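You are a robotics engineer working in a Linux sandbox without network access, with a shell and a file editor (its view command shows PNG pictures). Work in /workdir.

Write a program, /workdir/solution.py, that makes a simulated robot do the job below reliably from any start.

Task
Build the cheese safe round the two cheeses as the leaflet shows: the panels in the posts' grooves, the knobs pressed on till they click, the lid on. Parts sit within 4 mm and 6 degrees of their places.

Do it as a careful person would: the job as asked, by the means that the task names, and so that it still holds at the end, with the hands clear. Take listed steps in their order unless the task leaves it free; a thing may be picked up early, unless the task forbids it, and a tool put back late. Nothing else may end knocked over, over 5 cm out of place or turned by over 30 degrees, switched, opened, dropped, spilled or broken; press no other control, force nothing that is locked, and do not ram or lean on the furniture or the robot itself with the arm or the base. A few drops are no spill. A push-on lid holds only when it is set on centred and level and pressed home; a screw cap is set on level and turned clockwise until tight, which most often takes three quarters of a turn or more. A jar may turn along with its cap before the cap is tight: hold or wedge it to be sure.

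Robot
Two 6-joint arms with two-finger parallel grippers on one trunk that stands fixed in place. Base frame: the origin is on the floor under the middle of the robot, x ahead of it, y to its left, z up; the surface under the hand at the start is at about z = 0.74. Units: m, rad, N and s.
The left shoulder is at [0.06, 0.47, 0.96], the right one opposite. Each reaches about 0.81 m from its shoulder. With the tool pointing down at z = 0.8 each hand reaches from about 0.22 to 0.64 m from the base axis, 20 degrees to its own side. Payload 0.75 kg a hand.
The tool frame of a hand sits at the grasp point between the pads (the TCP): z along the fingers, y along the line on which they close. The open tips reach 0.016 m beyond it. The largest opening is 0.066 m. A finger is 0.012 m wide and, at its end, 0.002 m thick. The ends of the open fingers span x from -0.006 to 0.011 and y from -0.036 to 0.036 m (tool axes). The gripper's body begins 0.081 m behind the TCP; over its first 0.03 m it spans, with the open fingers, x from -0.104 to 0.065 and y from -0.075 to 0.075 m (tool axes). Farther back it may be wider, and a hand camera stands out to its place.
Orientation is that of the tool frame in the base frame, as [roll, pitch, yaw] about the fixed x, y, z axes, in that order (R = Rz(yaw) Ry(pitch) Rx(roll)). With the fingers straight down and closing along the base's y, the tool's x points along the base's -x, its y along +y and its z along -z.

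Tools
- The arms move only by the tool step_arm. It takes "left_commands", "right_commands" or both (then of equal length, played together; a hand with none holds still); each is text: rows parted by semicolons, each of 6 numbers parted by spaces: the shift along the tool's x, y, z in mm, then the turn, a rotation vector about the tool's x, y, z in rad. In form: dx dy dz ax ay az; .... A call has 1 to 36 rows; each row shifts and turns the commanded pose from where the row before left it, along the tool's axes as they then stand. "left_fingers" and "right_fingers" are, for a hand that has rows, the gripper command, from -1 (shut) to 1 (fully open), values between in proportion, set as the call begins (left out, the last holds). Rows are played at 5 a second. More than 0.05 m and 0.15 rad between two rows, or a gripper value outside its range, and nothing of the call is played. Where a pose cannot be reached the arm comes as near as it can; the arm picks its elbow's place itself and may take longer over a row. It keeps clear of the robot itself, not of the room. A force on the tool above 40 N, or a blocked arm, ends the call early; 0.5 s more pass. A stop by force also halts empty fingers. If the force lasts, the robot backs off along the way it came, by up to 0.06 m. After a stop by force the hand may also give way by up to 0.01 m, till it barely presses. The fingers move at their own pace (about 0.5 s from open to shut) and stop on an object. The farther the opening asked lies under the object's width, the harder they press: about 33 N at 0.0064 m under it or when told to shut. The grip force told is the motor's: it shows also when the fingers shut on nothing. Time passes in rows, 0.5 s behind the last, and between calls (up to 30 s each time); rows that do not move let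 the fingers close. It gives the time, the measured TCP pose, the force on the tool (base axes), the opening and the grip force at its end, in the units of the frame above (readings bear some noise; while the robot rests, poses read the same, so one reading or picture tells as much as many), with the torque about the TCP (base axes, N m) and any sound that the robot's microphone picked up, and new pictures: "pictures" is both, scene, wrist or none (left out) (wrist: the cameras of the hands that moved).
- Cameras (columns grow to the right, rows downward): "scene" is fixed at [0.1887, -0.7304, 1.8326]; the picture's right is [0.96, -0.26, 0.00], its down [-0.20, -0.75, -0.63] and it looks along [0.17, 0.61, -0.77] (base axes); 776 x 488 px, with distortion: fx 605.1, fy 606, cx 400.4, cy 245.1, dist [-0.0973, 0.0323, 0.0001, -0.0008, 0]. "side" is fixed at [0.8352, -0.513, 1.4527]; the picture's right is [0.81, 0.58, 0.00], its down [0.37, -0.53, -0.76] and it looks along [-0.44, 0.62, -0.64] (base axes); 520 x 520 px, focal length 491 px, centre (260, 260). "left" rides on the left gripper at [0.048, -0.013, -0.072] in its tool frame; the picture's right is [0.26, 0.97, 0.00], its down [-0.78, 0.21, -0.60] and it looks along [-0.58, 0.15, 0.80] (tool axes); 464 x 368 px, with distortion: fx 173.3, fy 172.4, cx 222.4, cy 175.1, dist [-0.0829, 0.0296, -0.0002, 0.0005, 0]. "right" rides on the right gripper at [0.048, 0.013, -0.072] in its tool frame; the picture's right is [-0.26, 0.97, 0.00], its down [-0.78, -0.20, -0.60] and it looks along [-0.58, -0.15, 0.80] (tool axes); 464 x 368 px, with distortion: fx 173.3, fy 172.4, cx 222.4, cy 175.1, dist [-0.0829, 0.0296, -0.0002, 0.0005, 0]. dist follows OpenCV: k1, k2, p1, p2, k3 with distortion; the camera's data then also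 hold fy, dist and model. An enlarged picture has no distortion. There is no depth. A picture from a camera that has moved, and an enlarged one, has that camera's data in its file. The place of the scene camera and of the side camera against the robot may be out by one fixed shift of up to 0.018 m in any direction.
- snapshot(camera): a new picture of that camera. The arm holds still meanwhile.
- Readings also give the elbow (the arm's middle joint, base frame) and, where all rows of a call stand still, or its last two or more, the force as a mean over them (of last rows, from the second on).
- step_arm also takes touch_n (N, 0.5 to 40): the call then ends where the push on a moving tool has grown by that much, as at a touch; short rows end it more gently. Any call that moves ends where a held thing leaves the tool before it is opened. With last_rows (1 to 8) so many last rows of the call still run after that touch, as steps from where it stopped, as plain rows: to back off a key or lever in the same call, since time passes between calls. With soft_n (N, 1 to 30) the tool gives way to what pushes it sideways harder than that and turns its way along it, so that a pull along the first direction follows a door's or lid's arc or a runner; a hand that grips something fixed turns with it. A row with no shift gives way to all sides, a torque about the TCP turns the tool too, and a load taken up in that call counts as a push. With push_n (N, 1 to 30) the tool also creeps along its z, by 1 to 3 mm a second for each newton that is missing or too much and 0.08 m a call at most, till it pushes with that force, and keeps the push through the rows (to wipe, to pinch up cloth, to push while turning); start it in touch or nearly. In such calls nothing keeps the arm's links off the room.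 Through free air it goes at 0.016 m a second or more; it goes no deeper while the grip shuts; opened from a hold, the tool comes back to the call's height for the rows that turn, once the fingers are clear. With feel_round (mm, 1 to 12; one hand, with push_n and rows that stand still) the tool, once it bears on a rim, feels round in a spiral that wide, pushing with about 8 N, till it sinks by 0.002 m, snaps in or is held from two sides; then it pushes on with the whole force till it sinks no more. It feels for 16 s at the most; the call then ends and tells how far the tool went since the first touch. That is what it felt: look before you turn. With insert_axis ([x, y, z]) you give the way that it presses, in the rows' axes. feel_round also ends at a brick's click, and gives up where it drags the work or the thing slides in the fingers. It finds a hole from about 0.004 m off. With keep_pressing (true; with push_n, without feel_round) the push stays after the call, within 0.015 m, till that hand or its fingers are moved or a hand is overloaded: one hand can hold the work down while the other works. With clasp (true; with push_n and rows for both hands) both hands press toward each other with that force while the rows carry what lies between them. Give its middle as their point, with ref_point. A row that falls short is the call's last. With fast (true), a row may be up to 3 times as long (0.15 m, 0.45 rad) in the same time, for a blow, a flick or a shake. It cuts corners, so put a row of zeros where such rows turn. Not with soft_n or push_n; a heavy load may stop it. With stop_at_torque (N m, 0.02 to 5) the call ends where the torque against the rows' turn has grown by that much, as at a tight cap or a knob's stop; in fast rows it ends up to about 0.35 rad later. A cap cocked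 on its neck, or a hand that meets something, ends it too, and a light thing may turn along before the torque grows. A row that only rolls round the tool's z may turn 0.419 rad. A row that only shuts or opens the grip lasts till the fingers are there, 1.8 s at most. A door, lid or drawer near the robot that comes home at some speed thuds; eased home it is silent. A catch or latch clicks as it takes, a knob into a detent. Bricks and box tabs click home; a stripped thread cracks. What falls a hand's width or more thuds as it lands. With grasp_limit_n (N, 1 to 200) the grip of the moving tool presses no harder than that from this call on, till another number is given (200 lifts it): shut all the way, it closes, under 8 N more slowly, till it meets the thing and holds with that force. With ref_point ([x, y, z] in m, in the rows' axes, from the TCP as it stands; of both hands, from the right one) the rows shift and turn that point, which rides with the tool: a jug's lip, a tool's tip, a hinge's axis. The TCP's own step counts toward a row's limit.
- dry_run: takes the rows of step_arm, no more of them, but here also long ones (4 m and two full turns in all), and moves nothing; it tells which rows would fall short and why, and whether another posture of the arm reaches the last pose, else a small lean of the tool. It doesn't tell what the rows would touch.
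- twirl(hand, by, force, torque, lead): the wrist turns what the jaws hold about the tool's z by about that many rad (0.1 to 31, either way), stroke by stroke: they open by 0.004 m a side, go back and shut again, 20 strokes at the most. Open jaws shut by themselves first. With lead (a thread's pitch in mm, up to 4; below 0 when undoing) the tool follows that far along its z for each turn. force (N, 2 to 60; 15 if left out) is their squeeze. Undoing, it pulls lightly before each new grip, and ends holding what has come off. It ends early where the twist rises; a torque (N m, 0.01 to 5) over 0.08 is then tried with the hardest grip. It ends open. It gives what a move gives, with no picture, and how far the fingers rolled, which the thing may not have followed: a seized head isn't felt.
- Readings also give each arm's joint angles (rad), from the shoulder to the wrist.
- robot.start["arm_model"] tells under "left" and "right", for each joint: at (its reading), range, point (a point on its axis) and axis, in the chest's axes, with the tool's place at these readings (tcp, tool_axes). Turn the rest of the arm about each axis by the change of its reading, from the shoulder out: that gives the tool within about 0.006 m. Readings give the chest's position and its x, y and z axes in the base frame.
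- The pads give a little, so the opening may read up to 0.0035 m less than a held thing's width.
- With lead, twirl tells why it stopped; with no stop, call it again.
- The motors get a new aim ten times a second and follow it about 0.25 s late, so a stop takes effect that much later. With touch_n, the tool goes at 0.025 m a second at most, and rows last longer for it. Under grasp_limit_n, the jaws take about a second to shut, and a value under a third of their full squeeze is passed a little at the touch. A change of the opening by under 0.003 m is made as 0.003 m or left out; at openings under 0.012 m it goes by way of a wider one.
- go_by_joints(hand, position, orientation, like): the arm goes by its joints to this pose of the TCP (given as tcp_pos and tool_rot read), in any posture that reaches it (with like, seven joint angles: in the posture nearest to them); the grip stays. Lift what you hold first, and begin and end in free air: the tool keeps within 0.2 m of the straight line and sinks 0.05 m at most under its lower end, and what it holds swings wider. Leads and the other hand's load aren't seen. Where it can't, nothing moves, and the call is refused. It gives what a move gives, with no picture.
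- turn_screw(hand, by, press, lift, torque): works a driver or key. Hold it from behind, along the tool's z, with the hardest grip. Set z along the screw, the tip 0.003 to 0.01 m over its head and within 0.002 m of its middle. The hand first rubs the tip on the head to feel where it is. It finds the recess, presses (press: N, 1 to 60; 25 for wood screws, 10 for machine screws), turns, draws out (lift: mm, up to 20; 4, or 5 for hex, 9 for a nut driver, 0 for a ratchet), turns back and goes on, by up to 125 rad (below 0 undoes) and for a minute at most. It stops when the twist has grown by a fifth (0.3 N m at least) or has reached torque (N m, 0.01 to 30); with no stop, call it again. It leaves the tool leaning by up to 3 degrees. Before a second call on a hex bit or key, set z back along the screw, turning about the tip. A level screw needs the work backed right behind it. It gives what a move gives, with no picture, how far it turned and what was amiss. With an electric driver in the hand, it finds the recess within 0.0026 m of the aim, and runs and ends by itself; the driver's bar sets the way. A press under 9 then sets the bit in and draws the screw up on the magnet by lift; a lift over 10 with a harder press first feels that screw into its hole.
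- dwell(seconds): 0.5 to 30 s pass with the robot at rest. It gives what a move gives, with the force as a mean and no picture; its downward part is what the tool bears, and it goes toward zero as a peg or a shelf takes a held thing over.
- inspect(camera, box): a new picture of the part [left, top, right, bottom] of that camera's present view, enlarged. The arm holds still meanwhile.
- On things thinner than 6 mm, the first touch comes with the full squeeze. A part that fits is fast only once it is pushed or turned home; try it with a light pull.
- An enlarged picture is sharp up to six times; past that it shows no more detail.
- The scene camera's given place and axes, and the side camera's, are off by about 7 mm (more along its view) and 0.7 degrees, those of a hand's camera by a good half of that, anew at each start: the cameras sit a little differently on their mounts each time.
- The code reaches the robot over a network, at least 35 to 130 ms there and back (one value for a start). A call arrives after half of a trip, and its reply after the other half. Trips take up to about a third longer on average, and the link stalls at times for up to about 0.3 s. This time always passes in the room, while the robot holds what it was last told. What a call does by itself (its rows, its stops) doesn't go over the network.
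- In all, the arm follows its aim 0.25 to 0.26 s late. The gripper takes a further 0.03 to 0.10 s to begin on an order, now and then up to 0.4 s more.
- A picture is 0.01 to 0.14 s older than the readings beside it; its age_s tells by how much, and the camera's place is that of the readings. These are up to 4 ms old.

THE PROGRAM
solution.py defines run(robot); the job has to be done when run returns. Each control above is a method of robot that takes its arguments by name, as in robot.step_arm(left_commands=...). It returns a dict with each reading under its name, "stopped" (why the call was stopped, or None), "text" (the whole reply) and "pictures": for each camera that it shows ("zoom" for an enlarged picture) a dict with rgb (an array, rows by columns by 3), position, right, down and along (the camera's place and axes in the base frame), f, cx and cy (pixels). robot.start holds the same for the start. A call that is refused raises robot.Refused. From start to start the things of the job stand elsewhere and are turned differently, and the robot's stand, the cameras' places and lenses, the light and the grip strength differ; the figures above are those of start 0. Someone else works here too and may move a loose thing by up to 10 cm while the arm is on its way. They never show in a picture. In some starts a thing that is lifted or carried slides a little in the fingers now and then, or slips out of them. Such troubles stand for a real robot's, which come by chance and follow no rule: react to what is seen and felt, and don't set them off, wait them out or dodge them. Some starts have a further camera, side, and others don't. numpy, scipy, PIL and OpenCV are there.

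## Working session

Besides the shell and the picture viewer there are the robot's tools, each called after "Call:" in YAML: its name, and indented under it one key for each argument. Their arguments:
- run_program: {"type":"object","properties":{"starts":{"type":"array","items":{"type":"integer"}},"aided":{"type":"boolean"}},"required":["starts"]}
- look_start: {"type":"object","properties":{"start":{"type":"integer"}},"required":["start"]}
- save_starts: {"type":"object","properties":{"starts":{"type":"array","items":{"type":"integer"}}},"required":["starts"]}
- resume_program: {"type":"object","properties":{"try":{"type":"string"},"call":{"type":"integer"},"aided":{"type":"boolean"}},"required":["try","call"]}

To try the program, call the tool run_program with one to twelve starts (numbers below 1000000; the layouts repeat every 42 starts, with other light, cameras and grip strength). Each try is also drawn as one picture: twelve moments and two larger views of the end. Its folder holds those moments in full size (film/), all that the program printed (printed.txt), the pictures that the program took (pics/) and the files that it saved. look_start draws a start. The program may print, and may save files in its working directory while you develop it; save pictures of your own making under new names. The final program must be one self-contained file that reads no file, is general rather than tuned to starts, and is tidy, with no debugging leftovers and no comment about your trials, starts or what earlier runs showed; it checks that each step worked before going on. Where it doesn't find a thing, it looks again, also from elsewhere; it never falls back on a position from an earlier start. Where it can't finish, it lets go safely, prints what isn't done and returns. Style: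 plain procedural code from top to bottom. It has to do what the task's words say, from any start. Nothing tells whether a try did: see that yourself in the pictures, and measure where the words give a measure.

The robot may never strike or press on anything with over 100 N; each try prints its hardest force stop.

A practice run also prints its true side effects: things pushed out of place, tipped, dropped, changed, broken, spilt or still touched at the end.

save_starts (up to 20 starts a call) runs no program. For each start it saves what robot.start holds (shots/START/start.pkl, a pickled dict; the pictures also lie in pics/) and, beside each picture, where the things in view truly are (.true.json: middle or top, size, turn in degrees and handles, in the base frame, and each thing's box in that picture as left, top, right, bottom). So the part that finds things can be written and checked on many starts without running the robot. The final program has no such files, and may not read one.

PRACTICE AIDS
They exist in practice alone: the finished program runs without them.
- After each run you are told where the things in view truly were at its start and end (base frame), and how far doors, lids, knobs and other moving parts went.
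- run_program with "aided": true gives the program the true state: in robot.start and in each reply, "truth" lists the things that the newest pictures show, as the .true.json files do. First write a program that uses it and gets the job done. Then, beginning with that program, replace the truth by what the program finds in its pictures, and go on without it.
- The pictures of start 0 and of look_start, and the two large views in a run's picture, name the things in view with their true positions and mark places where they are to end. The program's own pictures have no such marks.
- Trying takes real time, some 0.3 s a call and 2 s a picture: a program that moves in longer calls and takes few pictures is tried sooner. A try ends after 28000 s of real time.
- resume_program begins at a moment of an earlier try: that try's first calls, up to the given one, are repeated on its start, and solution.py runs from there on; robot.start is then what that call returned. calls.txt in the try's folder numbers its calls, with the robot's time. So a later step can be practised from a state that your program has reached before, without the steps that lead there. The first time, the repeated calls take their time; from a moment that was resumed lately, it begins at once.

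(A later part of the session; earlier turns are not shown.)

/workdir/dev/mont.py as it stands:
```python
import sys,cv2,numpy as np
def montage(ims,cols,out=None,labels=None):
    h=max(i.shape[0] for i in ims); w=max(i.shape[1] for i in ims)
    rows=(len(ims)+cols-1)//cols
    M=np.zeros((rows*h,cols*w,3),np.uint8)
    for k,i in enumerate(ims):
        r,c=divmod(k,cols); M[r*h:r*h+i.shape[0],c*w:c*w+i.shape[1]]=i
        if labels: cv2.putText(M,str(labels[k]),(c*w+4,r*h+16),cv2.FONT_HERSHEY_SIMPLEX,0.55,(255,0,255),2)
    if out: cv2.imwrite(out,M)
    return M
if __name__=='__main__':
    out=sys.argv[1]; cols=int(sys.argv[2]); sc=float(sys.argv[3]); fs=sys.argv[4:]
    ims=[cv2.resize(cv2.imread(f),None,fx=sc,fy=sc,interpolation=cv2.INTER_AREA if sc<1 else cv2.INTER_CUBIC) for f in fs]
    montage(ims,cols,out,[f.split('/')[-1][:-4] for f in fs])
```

```bash
cd /workdir; cat runs/*_start7/printed.txt; cd runs/*_start7;  python3 ../../dev/mont.py ../../dev/m1.png 2 1 leaf?_zoom.png
```

```text
dict_keys(['stopped', 'text', '5.35 times; it has an f, cx and cy of its own', 'pictures']) 2.0606539249420166
start t 0.0 [0.3782, 0.3075, 1.0766] [3.135, -0.01, 3.142] F [-0.1, 0.1, -0.7] [0.473, 0.002, 0.0, 1.515, 0.0, 1.639, 0.471] None wall 2.06
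zero t 1.3 [0.3782, 0.3075, 1.0766] [3.135, -0.01, 3.142] F [-0.8, 0.7, -0.9] [0.473, 0.002, 0.0, 1.515, 0.0, 1.639, 0.471] None wall 2.43
t: 1.3
left_tcp_pos: [0.3782, 0.3075, 1.0766]
left_tool_rot: [3.135, -0.01, 3.142]
left_contact_force: [-0.8, 0.7, -0.9]
left_mean force: [-0.93, 0.86, -1.05]
left_wrist_torque: [-0.08, -0.05, -0.04]
left_gripper_width: 0.066
left_gripper_force: 0.0
left_joint angles: [0.473, 0.002, 0.0, 1.515, 0.0, 1.639, 0.471]
left_elbow: [0.113, 0.4428, 1.2599]
right_tcp_pos: [0.353, -0.0254, 0.9535]
right_tool_rot: [-3.127, -0.009, -3.14]
right_contact_force: [6.5, 9.7, 3.3]
right_mean force: [5.97, 9.37, 3.68]
right_wrist_torque: [-0.18, 0.19, 0.01]
right_gripper_width: 0.066
right_gripper_force: 0.0
right_joint angles: [0.99, 0.686, 0.0, 0.89, 0.0, 1.583, 0.988]
right_elbow: [0.19, -0.2731, 1.1548]
left joints allow a turn about the tool's z of: [3.491, -2.443]
chest position: [-0.0001, -0.0, 0.96]
chest axes: [[1.0, 0.0, 0.0], [0.0, 1.0, 0.0], [0.0, 0.0, 1.0]]
dict_keys(['stopped', 'text', 't', 'left_tcp_pos', 'left_tool_rot', 'left_contact_force', 'left_mean force', 'left_wrist_torque', 'left_gripper_width', 'left_gripper_force', 'left_joint angles', 'left_elbow', 'right_tcp_pos', 'right_tool_rot', 'right_contact_force', 'right_mean force', 'right_wrist_torque', 'right_gripper_width', 'right_gripper_force', 'right_joint angles', 'right_elbow', "left joints allow a turn about the tool's z of", 'chest position', 'chest axes', 'pictures'])
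zero t 2.1 [0.3782, 0.3075, 1.0766] [3.135, -0.01, 3.142] F [-1.3, 0.1, -1.2] [0.473, 0.002, 0.0, 1.515, 0.0, 1.639, 0.471] None wall 2.74
zero t 3.0 [0.3782, 0.3075, 1.0766] [3.135, -0.01, 3.142] F [-1.0, 1.0, -1.9] [0.473, 0.002, 0.0, 1.515, 0.0, 1.639, 0.471] None wall 3.06
zero t 3.8 [0.3782, 0.3075, 1.0766] [3.135, -0.01, 3.142] F [-2.2, 0.8, -1.4] [0.473, 0.002, 0.0, 1.515, 0.0, 1.639, 0.471] None wall 3.39
up30 t 4.6 [0.3757, 0.3084, 1.105] [3.136, -0.009, 3.141] F [-9.7, 5.4, -7.8] [0.473, 0.002, 0.0, 1.419, 0.0, 1.731, 0.473] None wall 3.76
zero t 5.4 [0.3754, 0.3081, 1.107] [3.136, -0.007, 3.141] F [-9.3, 5.3, -8.8] [0.475, 0.002, 0.0, 1.412, 0.0, 1.737, 0.473] None wall 4.11
dn1 t 6.3 [0.3754, 0.3081, 1.107] [3.136, -0.007, 3.141] F [-6.7, 4.7, -4.8] [0.475, 0.002, 0.0, 1.412, 0.0, 1.737, 0.473] None wall 4.69
dn1 t 7.1 [0.3754, 0.3081, 1.107] [3.136, -0.007, 3.141] F [-4.5, 3.0, -0.7] [0.475, 0.002, 0.0, 1.412, 0.0, 1.737, 0.473] None wall 5.03
dn1 t 7.9 [0.3759, 0.3078, 1.107] [3.138, -0.005, 3.142] F [-1.7, 1.8, 1.7] [0.475, 0.002, 0.0, 1.412, 0.0, 1.735, 0.473] None wall 5.37
dn1 t 8.8 [0.3767, 0.3075, 1.1071] [3.14, -0.002, 3.141] F [3.1, -1.0, 7.0] [0.475, 0.002, 0.0, 1.412, 0.0, 1.731, 0.473] None wall 5.69
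dn1 t 9.6 [0.3767, 0.3074, 1.1057] [3.14, -0.002, 3.141] F [3.4, -1.3, 5.7] [0.475, 0.002, 0.0, 1.417, 0.0, 1.726, 0.473] None wall 6.02
dn1 t 10.4 [0.3771, 0.3074, 1.1044] [3.14, -0.002, 3.141] F [2.7, -1.8, 6.5] [0.475, 0.002, 0.0, 1.421, 0.0, 1.723, 0.473] None wall 6.34
dn1 t 11.2 [0.3772, 0.3073, 1.1041] [3.14, -0.002, 3.141] F [3.2, -2.1, 6.6] [0.475, 0.002, 0.0, 1.422, 0.0, 1.721, 0.473] None wall 6.68
dn1 t 12.1 [0.3773, 0.3075, 1.1027] [3.14, -0.002, 3.141] F [3.5, -2.2, 6.2] [0.475, 0.002, 0.0, 1.428, 0.0, 1.716, 0.473] None wall 7.24
y+1 t 12.9 [0.3773, 0.3075, 1.1026] [3.14, -0.002, 3.141] F [3.6, -2.6, 6.3] [0.475, 0.002, 0.0, 1.428, 0.0, 1.716, 0.473] None wall 7.56
y+1 t 13.7 [0.3775, 0.3084, 1.1015] [3.138, -0.004, 3.141] F [4.9, -3.3, 6.3] [0.471, 0.002, 0.0, 1.429, 0.0, 1.716, 0.469] None wall 7.89
y+1 t 14.6 [0.3772, 0.3091, 1.1004] [3.138, -0.007, 3.142] F [4.6, -3.0, 6.8] [0.469, 0.002, 0.0, 1.435, 0.0, 1.714, 0.469] None wall 8.24
y+1 t 15.4 [0.3776, 0.3103, 1.1001] [3.138, -0.007, 3.142] F [5.7, -4.0, 6.1] [0.466, 0.002, 0.0, 1.435, 0.0, 1.714, 0.464] None wall 8.58
y+1 t 16.2 [0.3778, 0.3106, 1.1001] [3.138, -0.007, 3.142] F [5.3, -3.0, 5.5] [0.464, 0.002, 0.0, 1.435, 0.0, 1.714, 0.464] None wall 8.88
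y+1 t 17.0 [0.3784, 0.3119, 1.0991] [3.136, -0.01, 3.141] F [5.4, -4.2, 4.6] [0.461, 0.002, 0.0, 1.438, 0.0, 1.714, 0.461] None wall 9.21
y+1 t 17.8 [0.3785, 0.3122, 1.0991] [3.136, -0.01, 3.141] F [5.1, -3.4, 4.5] [0.461, 0.002, 0.0, 1.438, 0.0, 1.714, 0.459] None wall 9.84
y+1 t 18.6 [0.3783, 0.3136, 1.0981] [3.135, -0.014, 3.142] F [6.4, -4.1, 7.4] [0.457, 0.002, 0.0, 1.442, 0.0, 1.714, 0.456] None wall 10.19
y+1 t 19.4 [0.3786, 0.3147, 1.0975] [3.133, -0.016, 3.142] F [8.0, -4.5, 6.9] [0.454, 0.002, 0.0, 1.443, 0.0, 1.714, 0.452] None wall 10.50
y+1 t 20.2 [0.3787, 0.315, 1.0975] [3.133, -0.016, 3.14] F [6.8, -4.2, 6.0] [0.452, 0.002, 0.0, 1.443, 0.0, 1.714, 0.45] None wall 10.82
y-1 t 21.1 [0.3787, 0.315, 1.0975] [3.133, -0.016, 3.14] F [7.2, -4.1, 4.8] [0.452, 0.002, 0.0, 1.443, 0.0, 1.714, 0.45] None wall 11.14
y-1 t 21.9 [0.3787, 0.315, 1.0975] [3.133, -0.016, 3.14] F [3.0, -1.3, 2.5] [0.454, 0.002, 0.0, 1.443, 0.0, 1.714, 0.452] None wall 11.51
y-1 t 22.7 [0.3787, 0.315, 1.0975] [3.133, -0.016, 3.14] F [2.6, -0.9, 2.2] [0.452, 0.002, 0.0, 1.443, 0.0, 1.714, 0.45] None wall 11.84
y-1 t 23.6 [0.3783, 0.3143, 1.0976] [3.133, -0.016, 3.14] F [-1.9, 0.9, -1.5] [0.456, 0.002, 0.0, 1.443, 0.0, 1.714, 0.454] None wall 12.41
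y-1 t 24.4 [0.3779, 0.3135, 1.0977] [3.133, -0.014, 3.142] F [-0.3, 1.8, -2.1] [0.457, 0.002, 0.0, 1.443, 0.0, 1.714, 0.457] None wall 12.72
y-1 t 25.2 [0.3776, 0.3127, 1.0978] [3.133, -0.014, 3.142] F [-5.5, 3.0, -5.9] [0.461, 0.002, 0.0, 1.443, 0.0, 1.714, 0.459] None wall 13.07
y-1 t 26.0 [0.377, 0.3115, 1.0976] [3.133, -0.014, 3.142] F [-1.9, 3.0, -0.7] [0.464, 0.002, 0.0, 1.443, 0.0, 1.714, 0.463] None wall 13.42
y-1 t 26.8 [0.3769, 0.3112, 1.0976] [3.133, -0.014, 3.142] F [-7.6, 3.9, -4.6] [0.464, 0.002, 0.0, 1.443, 0.0, 1.714, 0.464] None wall 13.72
y-1 t 27.6 [0.3768, 0.311, 1.0976] [3.133, -0.014, 3.142] F [-5.5, 3.3, -5.4] [0.466, 0.002, 0.0, 1.443, 0.0, 1.714, 0.464] None wall 14.05
y-1 t 28.4 [0.3757, 0.3093, 1.0979] [3.133, -0.014, 3.142] F [-6.7, 4.7, -5.5] [0.471, 0.002, 0.0, 1.443, 0.0, 1.714, 0.471] None wall 14.38
x+1 t 29.3 [0.3757, 0.3092, 1.0979] [3.133, -0.014, 3.142] F [-6.4, 5.2, -5.2] [0.471, 0.002, 0.0, 1.443, 0.0, 1.714, 0.471] None wall 14.96
x+1 t 30.1 [0.3756, 0.309, 1.0978] [3.133, -0.014, 3.142] F [-3.0, 2.1, -2.4] [0.473, 0.002, 0.0, 1.443, 0.0, 1.714, 0.471] None wall 15.27
x+1 t 30.9 [0.3747, 0.3075, 1.0976] [3.133, -0.014, 3.142] F [1.2, 0.5, 1.0] [0.476, 0.002, 0.0, 1.443, 0.0, 1.714, 0.475] None wall 15.60
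x+1 t 31.8 [0.3748, 0.3075, 1.0976] [3.133, -0.014, 3.142] F [5.2, -2.1, 4.4] [0.476, 0.002, 0.0, 1.443, 0.0, 1.714, 0.475] None wall 15.91
x+1 t 32.6 [0.3748, 0.3075, 1.0975] [3.133, -0.014, 3.142] F [6.7, -2.2, 4.0] [0.476, 0.002, 0.0, 1.443, 0.0, 1.714, 0.475] None wall 16.25
x+1 t 33.4 [0.3748, 0.3075, 1.0975] [3.133, -0.014, 3.142] F [6.2, -1.8, 4.1] [0.476, 0.002, 0.0, 1.443, 0.0, 1.714, 0.475] None wall 16.58
x+1 t 34.3 [0.3741, 0.3069, 1.0974] [3.133, -0.016, 3.14] F [8.1, -3.6, 6.4] [0.478, 0.002, 0.0, 1.445, 0.0, 1.712, 0.476] None wall 16.89
x+1 t 35.1 [0.3729, 0.3064, 1.0959] [3.129, -0.019, 3.14] F [10.5, -4.5, 6.6] [0.482, 0.002, 0.0, 1.45, 0.0, 1.712, 0.48] None wall 17.44
x+1 t 35.9 [0.3725, 0.3065, 1.095] [3.129, -0.023, 3.14] F [11.4, -4.7, 7.2] [0.482, 0.002, 0.0, 1.454, 0.0, 1.712, 0.48] None wall 17.77
x+1 t 36.8 [0.3714, 0.3069, 1.0937] [3.128, -0.026, 3.14] F [12.1, -5.5, 6.9] [0.483, 0.0, 0.0, 1.461, 0.0, 1.712, 0.482] None wall 18.13
x-1 t 37.6 [0.3713, 0.3069, 1.0937] [3.128, -0.026, 3.14] F [8.1, -3.9, 5.1] [0.483, 0.0, 0.0, 1.461, 0.0, 1.712, 0.482] None wall 18.44
x-1 t 38.6 [0.3713, 0.3068, 1.0937] [3.128, -0.026, 3.14] F [5.5, -2.9, 2.2] [0.483, 0.0, 0.0, 1.461, 0.0, 1.712, 0.482] None wall 18.81
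x-1 t 39.4 [0.3713, 0.3068, 1.0938] [3.128, -0.026, 3.14] F [1.6, -1.8, -0.8] [0.483, 0.0, 0.0, 1.461, 0.0, 1.712, 0.482] None wall 19.13
x-1 t 40.2 [0.3713, 0.3067, 1.0938] [3.128, -0.026, 3.14] F [0.9, -0.3, -0.7] [0.483, 0.0, 0.0, 1.461, 0.0, 1.712, 0.482] None wall 19.69
x-1 t 41.0 [0.3713, 0.3067, 1.0938] [3.128, -0.026, 3.14] F [-2.1, 1.0, -3.4] [0.483, 0.0, 0.0, 1.461, 0.0, 1.712, 0.482] None wall 19.99
x-1 t 41.8 [0.3718, 0.3074, 1.094] [3.127, -0.024, -3.142] F [-6.4, 2.3, -6.0] [0.482, 0.0, 0.0, 1.459, 0.0, 1.712, 0.48] None wall 20.31
x-1 t 42.7 [0.3729, 0.3079, 1.0953] [3.13, -0.021, 3.141] F [-7.0, 2.6, -6.1] [0.478, 0.0, 0.0, 1.454, 0.0, 1.712, 0.476] None wall 20.64
x-1 t 43.5 [0.3735, 0.3075, 1.0965] [3.131, -0.017, -3.141] F [-6.6, 3.3, -7.3] [0.478, 0.0, 0.0, 1.45, 0.0, 1.712, 0.476] None wall 20.98
x-1 t 44.3 [0.3742, 0.3073, 1.0978] [3.133, -0.014, -3.142] F [-9.1, 3.8, -7.6] [0.478, 0.0, 0.0, 1.445, 0.0, 1.712, 0.476] None wall 21.32
x-1 t 45.1 [0.3744, 0.3072, 1.0981] [3.135, -0.012, 3.141] F [-10.7, 3.5, -5.7] [0.478, 0.0, 0.0, 1.445, 0.0, 1.712, 0.476] None wall 21.63
dwell t 48.7 [0.3744, 0.3072, 1.0982] [3.135, -0.012, 3.141] F [-9.4, 4.8, -7.0] [0.478, 0.0, 0.0, 1.445, 0.0, 1.712, 0.476] None wall 23.12
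left hand would fall short: row 1 (row 1: joint 5 at its end (1 is at the shoulder); short by 0.144 m and 0.0 rad; no clear posture reaches the last pose from here) dict_keys(['stopped', 'text', 'left hand would fall short', 'pictures'])
taken dict_keys(['stopped', 'text', 'taken', 'pictures']) 23.618400812149048
gbj t 50.1 [0.4486, 0.2989, 1.0004] [3.138, -0.005, 3.138] F [2.5, -1.1, 5.9] [0.414, 0.237, 0.0, 1.459, 0.0, 1.454, 0.41] None wall 24.11
t: 50.1
left_tcp_pos: [0.4486, 0.2989, 1.0004]
left_tool_rot: [3.138, -0.005, 3.138]
left_contact_force: [2.5, -1.1, 5.9]
left_wrist_torque: [0.09, 0.24, 0.02]
left_gripper_width: 0.066
left_gripper_force: 0.1
left_joint angles: [0.414, 0.237, 0.0, 1.459, 0.0, 1.454, 0.41]
left_elbow: [0.1771, 0.4179, 1.238]
right_tcp_pos: [0.3529, -0.0255, 0.9534]
right_tool_rot: [-3.126, -0.009, -3.14]
right_contact_force: [6.2, 8.9, 3.6]
right_wrist_torque: [-0.16, 0.19, 0.02]
right_gripper_width: 0.066
right_gripper_force: 0.0
right_joint angles: [0.99, 0.684, 0.0, 0.89, -0.002, 1.583, 0.988]
right_elbow: [0.19, -0.2731, 1.1548]
chest position: [-0.0001, -0.0, 0.96]
chest axes: [[1.0, 0.0, 0.0], [0.0, 1.0, 0.0], [0.0, 0.0, 1.0]]
36rows t 57.9 [0.4494, 0.2993, 0.9992] [3.14, -0.005, 3.138] F [2.4, -2.3, 5.3] [0.414, 0.239, 0.0, 1.459, 0.0, 1.449, 0.41] None wall 26.88
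```

View /workdir/dev/m1.png

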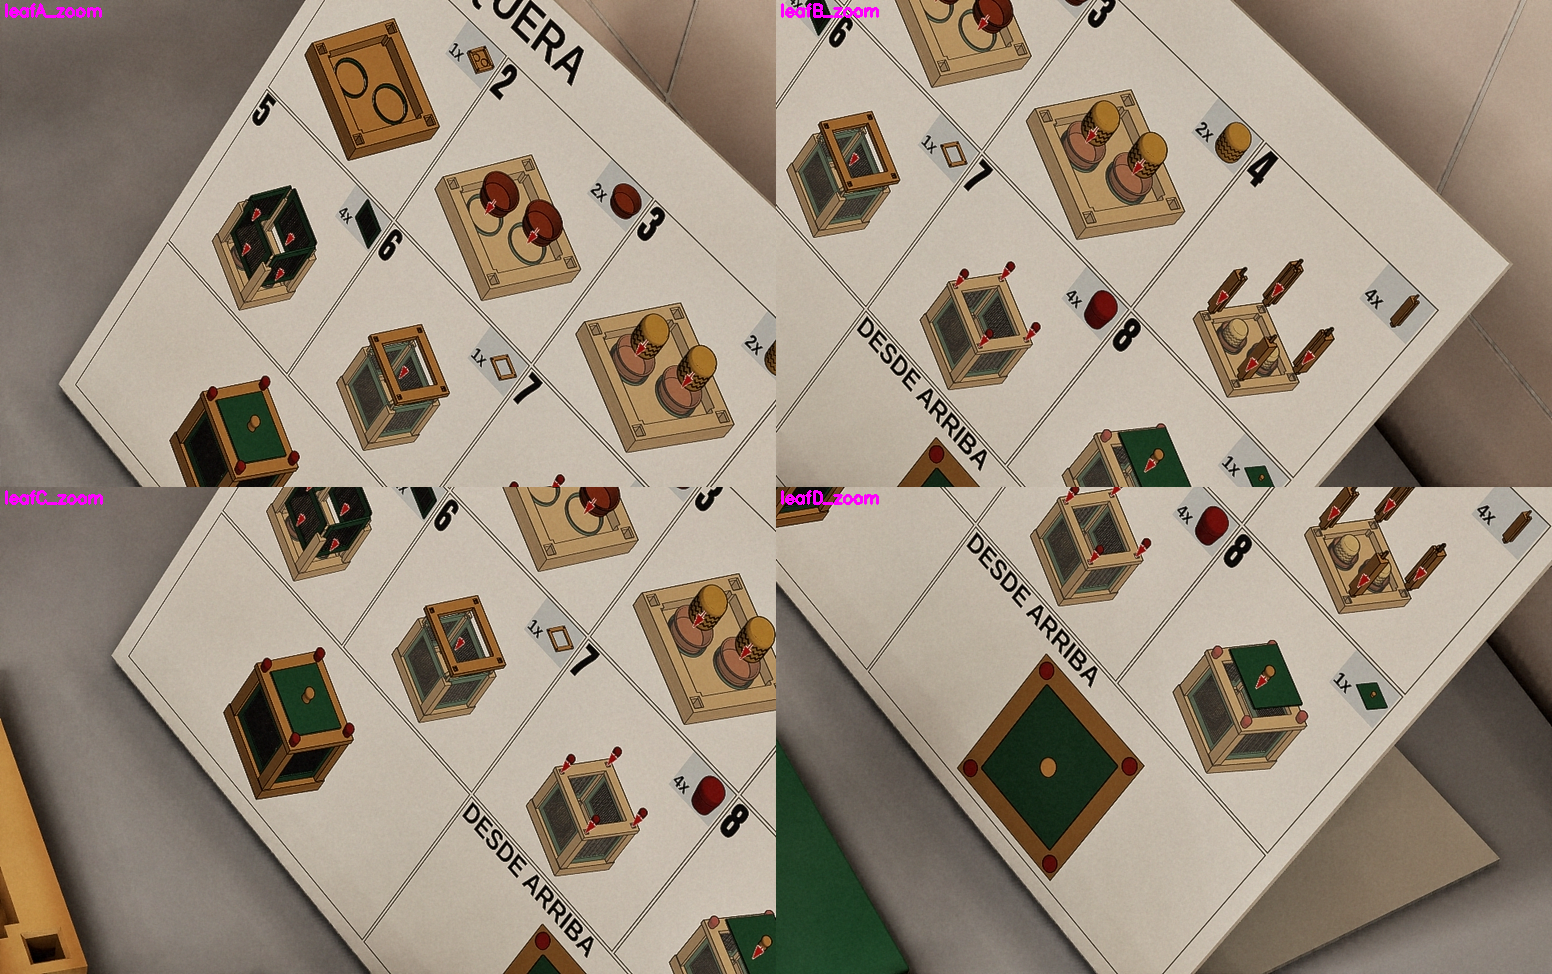

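```bash
cd /workdir; cat > dev/lib0.py <<'EOF'
import numpy as np, cv2, pickle, time
from scipy.spatial.transform import Rotation as Rot
SIDE={'left':-1.0,'right':1.0}
LO=np.array([-3.05433,-1.81514,0.03491,-3.05433,-1.8326,-3.05433]); HI=np.array([3.05433,1.22173,3.10669,3.05433,2.19911,3.05433])
def rx(a): c,s=np.cos(a),np.sin(a); return np.array([[1,0,0],[0,c,-s],[0,s,c]])
def ry(a): c,s=np.cos(a),np.sin(a); return np.array([[c,0,s],[0,1,0],[-s,0,c]])
def rz(a): c,s=np.cos(a),np.sin(a); return np.array([[c,-s,0],[s,c,0],[0,0,1]])
def pose(R=None,p=(0,0,0)):
    T=np.eye(4)
    if R is not None: T[:3,:3]=R
    T[:3,3]=p; return T
def inv(T): return pose(T[:3,:3].T,-T[:3,:3].T@T[:3,3])
def rvec(R): return Rot.from_matrix(R).as_rotvec()
def rmat(v): return cv2.Rodrigues(np.asarray(v,float))[0]
def fk(h,q):
    s=SIDE[h]; p=np.array([0.06,-0.47*s,0.96]); R=rz(s*q[0])@ry(q[1])
    p=p+R@[0.05955,0,0.3]; R=R@ry(q[2]); p=p+R@[0,0,0.3]
    R=R@rz(s*q[3])@ry(q[4])@rz(s*q[5]); return pose(R,p+R@[0,0,0.1998])
def ik(h,T,near=None):
    s=SIDE[h]; w=T[:3,3]-0.1998*T[:3,2]-[0.06,-0.47*s,0.96]
    psi=np.arctan2(w[1],w[0]); r=np.hypot(w[0],w[1]); d=np.linalg.norm(w); a=np.hypot(.05955,.3); b=.3; off=np.arctan2(.05955,.3)
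    c=(d*d-a*a-b*b)/(2*a*b)
    if abs(c)>1: return None
    e=np.arccos(c); up=np.arctan2(r,w[2])-np.arctan2(b*np.sin(e),a+b*c)
    q=[s*psi,up-off,e+off]
    M=(rz(psi)@ry(q[1]+q[2])).T@T[:3,:3]; out=[]
    for g in (1,-1):
        qq=np.array(q+[s*np.arctan2(g*M[1,2],g*M[0,2]),g*np.arccos(np.clip(M[2,2],-1,1)),s*np.arctan2(g*M[2,1],-g*M[2,0])])
        if np.all(qq>LO) and np.all(qq<HI): out.append(qq)
    if not out: return None
    if near is None: return out[0]
    return min(out,key=lambda x:np.abs(x-near).sum())
def tcp(r,h): return pose(Rot.from_euler('xyz',r[h+'_tool_rot']).as_matrix(),r[h+'_tcp_pos'])
def joints(r,h): return np.delete(np.array(r[h+'_joint angles']),2)
def down(p,yaw=0,tilt=0,az=0):
    """tool pointing down, turned by yaw, fingers leaning by tilt towards azimuth az"""
    return pose(rz(az)@ry(-tilt)@rz(-az)@rz(yaw)@ry(np.pi),p)
def campose(p): return pose(np.array([p['right'],p['down'],p['along']]).T,p['position'])
def project(p,X,T=None):
    T=campose(p) if T is None else T
    c=(np.atleast_2d(X)-T[:3,3])@T[:3,:3]; x=c[:,0]/c[:,2]; y=c[:,1]/c[:,2]
    if 'dist' in p:
        k1,k2,p1,p2,k3=p['dist']; r2=x*x+y*y; g=1+k1*r2+k2*r2*r2
        x,y=x*g+2*p1*x*y+p2*(r2+2*x*x),y*g+p1*(r2+2*y*y)+2*p2*x*y
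    return np.c_[p['f']*x+p['cx'],p.get('fy',p['f'])*y+p['cy']]
class Bot:
    def __init__(s,robot):
        s.robot=robot; s.r=robot.start; s.cmd={h:tcp(s.r,h) for h in SIDE}; s.log=[]; s.cams=dict(robot.start.get('pictures',{}))
    def goj(s,h,T,like=None):
        kw={} if like is None else dict(like=list(map(float,np.insert(like,2,0))))
        s.r=s.robot.go_by_joints(hand=h,position=list(map(float,T[:3,3])),orientation=list(map(float,Rot.from_matrix(T[:3,:3]).as_euler('xyz'))),**kw); s.cmd[h]=T.copy(); return s.r
    def rows(s,h,Ts,**kw):
        rows=[]; C=s.cmd[h]
        for T in Ts:
            D=inv(C)@T; rows.append(' '.join('%.3f'%v for v in D[:3,3]*1000)+' '+' '.join('%.5f'%v for v in rvec(D[:3,:3]))); C=T
        if 'fingers' in kw: kw[h+'_fingers']=kw.pop('fingers')
        for i in range(0,len(rows),36):
            s.r=s.robot.step_arm(**{h+'_commands':';'.join(rows[i:i+36])},**kw)
            if s.r['stopped']: print('STOP',s.r['stopped']); C=tcp(s.r,h); break
        s.cmd[h]=C.copy(); return s.r
    def line(s,h,T,step=0.03,turn=0.12,**kw):
        C=s.cmd[h]; v=rvec(C[:3,:3].T@T[:3,:3]); d=T[:3,3]-C[:3,3]
        n=int(max(np.linalg.norm(d)/step,np.linalg.norm(v)/turn))+1
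        return s.rows(h,[pose(C[:3,:3]@rmat(v*k/n),C[:3,3]+d*k/n) for k in range(1,n+1)],**kw)
    def grip(s,h,v,n=4,**kw): return s.rows(h,[s.cmd[h]]*n,fingers=v,**kw)
    def cam(s,c):
        p=dict(s.cams[c])
        if c in SIDE:
            T=tcp(s.r,c)@inv(tcp(s.robot.start,c))@campose(p); p.update(position=T[:3,3],right=T[:3,0],down=T[:3,1],along=T[:3,2])
        return p
    def shot(s,c,pts=None,pad=0,tag=''):
        if pts is None: p=s.robot.snapshot(camera=c)['pictures'][c]
        else:
            p=s.cam(c); uv=project(p,np.array(pts)); H,W=p['rgb'].shape[:2]
            lo=np.clip(uv.min(0)-pad,0,[W-20,H-20]); hi=np.clip(uv.max(0)+pad,lo+20,[W,H])
            p=s.robot.inspect(camera=c,box=[int(lo[0]),int(lo[1]),int(hi[0]),int(hi[1])])['pictures']['zoom']
        s.log.append(dict(tag=tag,cam=c,pic=p,r={k:v for k,v in s.r.items() if k not in('pictures','text')},cmd={h:s.cmd[h].copy() for h in SIDE})); return p
    def save(s): pickle.dump(s.log,open('log.pkl','wb'))
def boxpts(c,size):
    return np.array(c)+np.array([[i,j,k] for i in(-.5,.5) for j in(-.5,.5) for k in(-.5,.5)])*size
EOF
cat > solution.py <<'EOF'
import sys; sys.path.insert(0,'/workdir/dev')
from lib0 import *
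def run(robot):
    b=Bot(robot); tr=robot.start['truth']
    for h in SIDE: print(h,np.round((fk(h,joints(b.r,h))-tcp(b.r,h))[:3,3],4), np.round(ik(h,tcp(b.r,h))-joints(b.r,h),4))
    get=lambda n:[t for t in tr if n in t['name']]
    b.line('right',down([0.25,-0.45,1.05]))
    b.line('left',down([0.25,0.6,1.05]))
    for c in ('scene','side'):
        b.shot(c,tag='all')
        for n,k,sz in (('base',0,[.2,.2,.03]),('frame',0,[.2,.2,.01]),('lid',0,[.15,.15,.04]),('post',1,[.06,.26,.17]),('panel',1,[.22,.2,.13]),('saucer',0,[.08,.08,.03]),('cheese',-1,[.08,.08,.05]),('knob',0,[.05,.05,.03])):
            b.shot(c,boxpts(get(n)[k]['centre'],sz),12,tag=n)
    t=get('post')[2]; c=np.array(t['centre']); yaw=np.radians((t['yaw']+45)%90-45)
    top=np.array([c[0],c[1],0.89])
    b.line('left',down(top+[0,0,0.10],yaw)); b.shot('left',tag='above')
    b.line('left',down(top+[0,0,0.04],yaw)); b.shot('left',tag='above'); b.shot('left',boxpts(top,[.04]*3),10,tag='posttop')
    b.line('left',down(top+[0,0,0.04],yaw+np.pi/2)); b.shot('left',tag='above'); b.shot('left',boxpts(top,[.04]*3),10,tag='posttop')
    b.line('left',down(top+[0,0,-0.025],yaw+np.pi/2),step=0.015); b.shot('left',tag='pre')
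    r=b.grip('left',-1); print(r['left_gripper_width'],r['left_gripper_force'],r['left_contact_force']); b.shot('left',tag='held')
    b.line('left',down(top+[0,0,0.06],yaw+np.pi/2),step=0.01); print(b.r['left_contact_force']); b.shot('left',tag='held')
    for cc in ('scene','side'): b.shot(cc,boxpts(top+[0,0,-0.07],[.05,.05,.16]),8,tag='rackhole')
    b.line('left',down(top+[0,0,0.19],yaw+np.pi/2),step=0.02)
    P=np.array([0.45,0.2,1.08])
    for k,(yw,tl) in enumerate(((0,0),(np.pi/2,0),(0,1.2))):
        T=down(P,yw,tl,-1.2); b.line('left',T); b.shot('left',tag='held')
        for cc in ('scene','side'):
            b.shot(cc,boxpts(P+T[:3,2]*0.05,[.12,.12,.16]),8,tag='post')
            b.shot(cc,boxpts(P+T[:3,2]*0.11,[.04,.04,.04]),12,tag='tenon')
    b.save()
EOF
cat > dev/showlog.py <<'EOF'
import sys,pickle,glob; sys.path.insert(0,'/workdir/dev')
from mont import *
d=sorted(glob.glob('/workdir/runs/%s*'%sys.argv[1]))[-1]; L=pickle.load(open(d+'/log.pkl','rb'))
if len(sys.argv)==2: print(' '.join(f"{i}:{e['cam']}/{e['tag']}" for i,e in enumerate(L))); sys.exit()
cols=int(sys.argv[2]); sc=float(sys.argv[3]); idx=[int(x) for x in sys.argv[4:]]
montage([cv2.resize(L[i]['pic']['rgb'][:,:,::-1],None,fx=sc,fy=sc,interpolation=cv2.INTER_AREA if sc<1 else cv2.INTER_CUBIC) for i in idx],cols,'/workdir/dev/m1.png',[f"{i} {L[i]['tag']}" for i in idx])
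EOF
```

```text
(no output)
```

Call:
run_program:
  starts: [2]
  aided: true

```text
start 2: the program ran to its end; ended at 34 s after 55 calls; force stops 0; side effects: safe post2 is still touched; picture: runs/005_start2/film.png
truly, at the start (base frame, m): cheese safe base middle [0.494, 0.146, 0.754], turned -80.0 degrees; grooved corner post middle [0.332, 0.519, 0.823], turned -84.0 degrees; grooved corner post middle [0.338, 0.463, 0.823], turned -174.0 degrees; grooved corner post middle [0.344, 0.407, 0.823], turned -174.0 degrees; grooved corner post middle [0.35, 0.352, 0.823], turned 6.0 degrees; gauze panel middle [0.332, -0.078, 0.802], turned -90.0 degrees; gauze panel middle [0.374, -0.078, 0.802], turned -90.0 degrees; gauze panel middle [0.416, -0.078, 0.802], turned -90.0 degrees; gauze panel middle [0.458, -0.078, 0.802], turned -90.0 degrees; small clay saucer middle [0.377, 0.639, 0.75], turned -161.0 degrees; small hard cheese middle [0.425, -0.257, 0.762], turned -100.0 degrees; small clay saucer middle [0.502, 0.639, 0.75], turned -176.0 degrees; small hard cheese middle [0.501, -0.3, 0.762], turned -16.0 degrees; top frame middle [0.562, 0.388, 0.746], turned 4.0 degrees; green safe lid middle [0.586, -0.077, 0.758], turned -7.0 degrees; red corner knob middle [0.338, 0.164, 0.751], turned -149.0 degrees
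truly, at the end (base frame, m): cheese safe base middle [0.494, 0.146, 0.754], turned -80.0 degrees; grooved corner post middle [0.33, 0.52, 0.823], turned -86.0 degrees; grooved corner post middle [0.334, 0.464, 0.823], turned -176.0 degrees; grooved corner post middle [0.454, 0.15, 1.059], turned 61.0 degrees; grooved corner post middle [0.343, 0.353, 0.823], turned 5.0 degrees; gauze panel middle [0.332, -0.078, 0.802], turned -90.0 degrees; gauze panel middle [0.374, -0.078, 0.802], turned -90.0 degrees; gauze panel middle [0.416, -0.078, 0.802], turned -90.0 degrees; gauze panel middle [0.458, -0.078, 0.802], turned -90.0 degrees; small clay saucer middle [0.377, 0.639, 0.75], turned -161.0 degrees; small hard cheese middle [0.425, -0.257, 0.762], turned -100.0 degrees; small clay saucer middle [0.502, 0.639, 0.75], turned -176.0 degrees; small hard cheese middle [0.501, -0.3, 0.762], turned -16.0 degrees; top frame middle [0.562, 0.388, 0.746], turned 4.0 degrees; green safe lid middle [0.586, -0.077, 0.758], turned -7.0 degrees; red corner knob middle [0.338, 0.164, 0.751], turned -149.0 degrees
left [ 0.      0.0001 -0.0003] [ 0.0009  0.0002 -0.0012 -0.0014  0.0012  0.0003]
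right [-0.0002  0.0002 -0.0004] [-0.0002 -0.0017  0.0013 -0.0011 -0.0014  0.0002]
0.0252 32.1 [-2.9, 0.8, 5.5]
[0.8, -0.3, -7.1]
```

```bash
cd /workdir; python3 dev/showlog.py 005
```

```text
0:scene/all 1:scene/base 2:scene/frame 3:scene/lid 4:scene/post 5:scene/panel 6:scene/saucer 7:scene/cheese 8:scene/knob 9:side/all 10:side/base 11:side/frame 12:side/lid 13:side/post 14:side/panel 15:side/saucer 16:side/cheese 17:side/knob 18:left/above 19:left/above 20:left/posttop 21:left/above 22:left/posttop 23:left/pre 24:left/held 25:left/held 26:scene/rackhole 27:side/rackhole 28:left/held 29:scene/post 30:scene/tenon 31:side/post 32:side/tenon 33:left/held 34:scene/post 35:scene/tenon 36:side/post 37:side/tenon 38:left/held 39:scene/post 40:scene/tenon 41:side/post 42:side/tenon
```

```bash
cd /workdir; python3 dev/showlog.py 005 4 0.9 18 19 20 21 22 23 24 25 28 33 38; cp dev/m1.png dev/m2.png;  python3 dev/showlog.py 005 3 0.72 26 29 30 35 36 37 39 40 42
```

```text
(no output)
```

View /workdir/dev/m2.png

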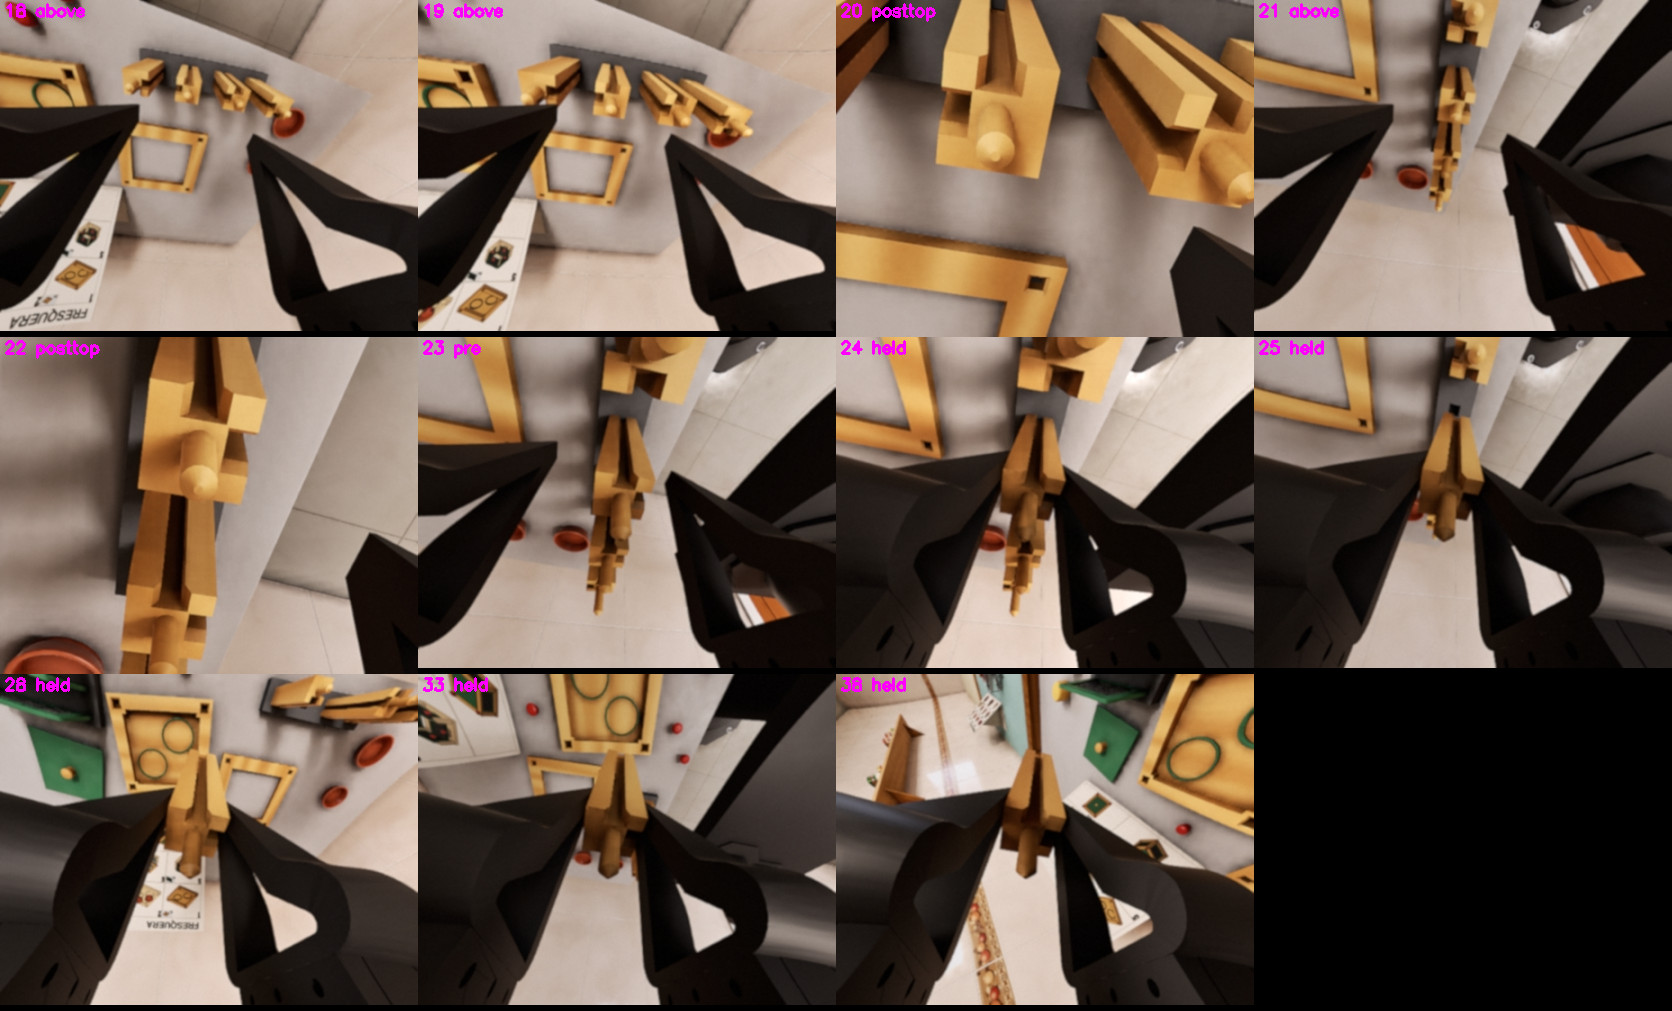

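View /workdir/dev/m1.png

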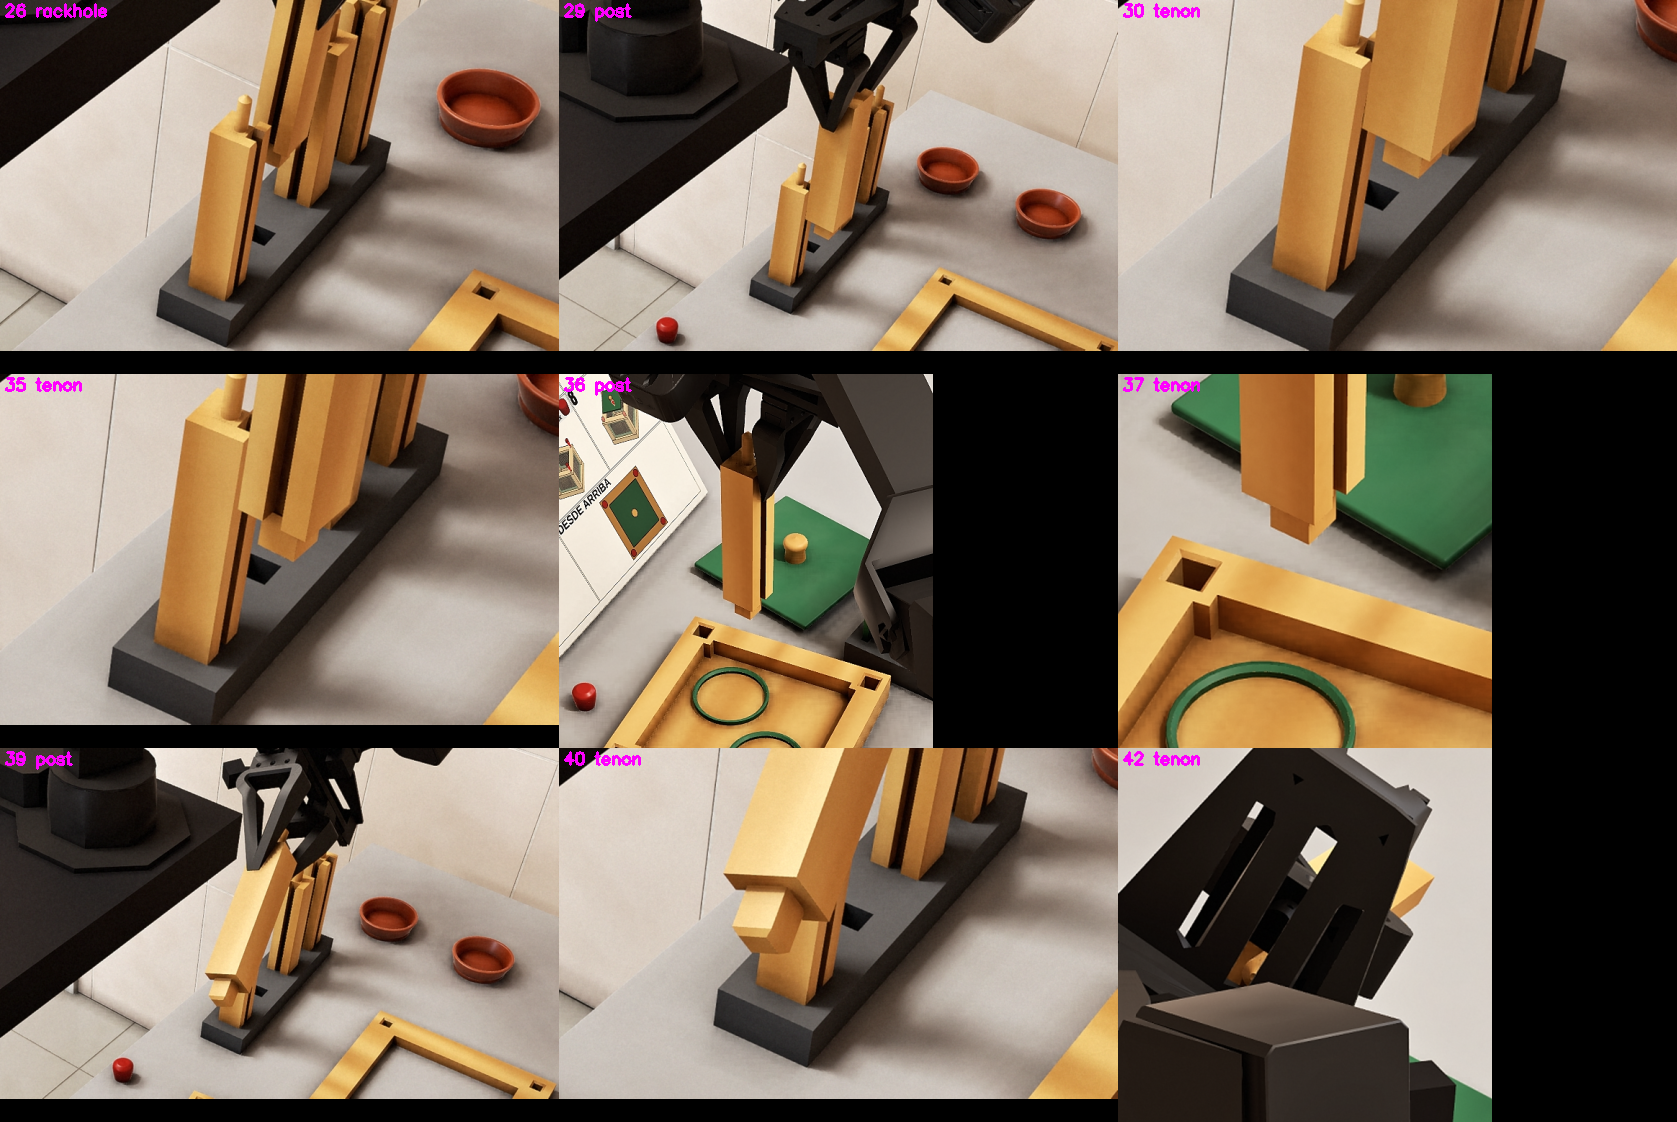

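```bash
cd /workdir; python3 dev/showlog.py 005 3 0.75 1 3 5 6 7 8 10 14 12
```

```text
(no output)
```

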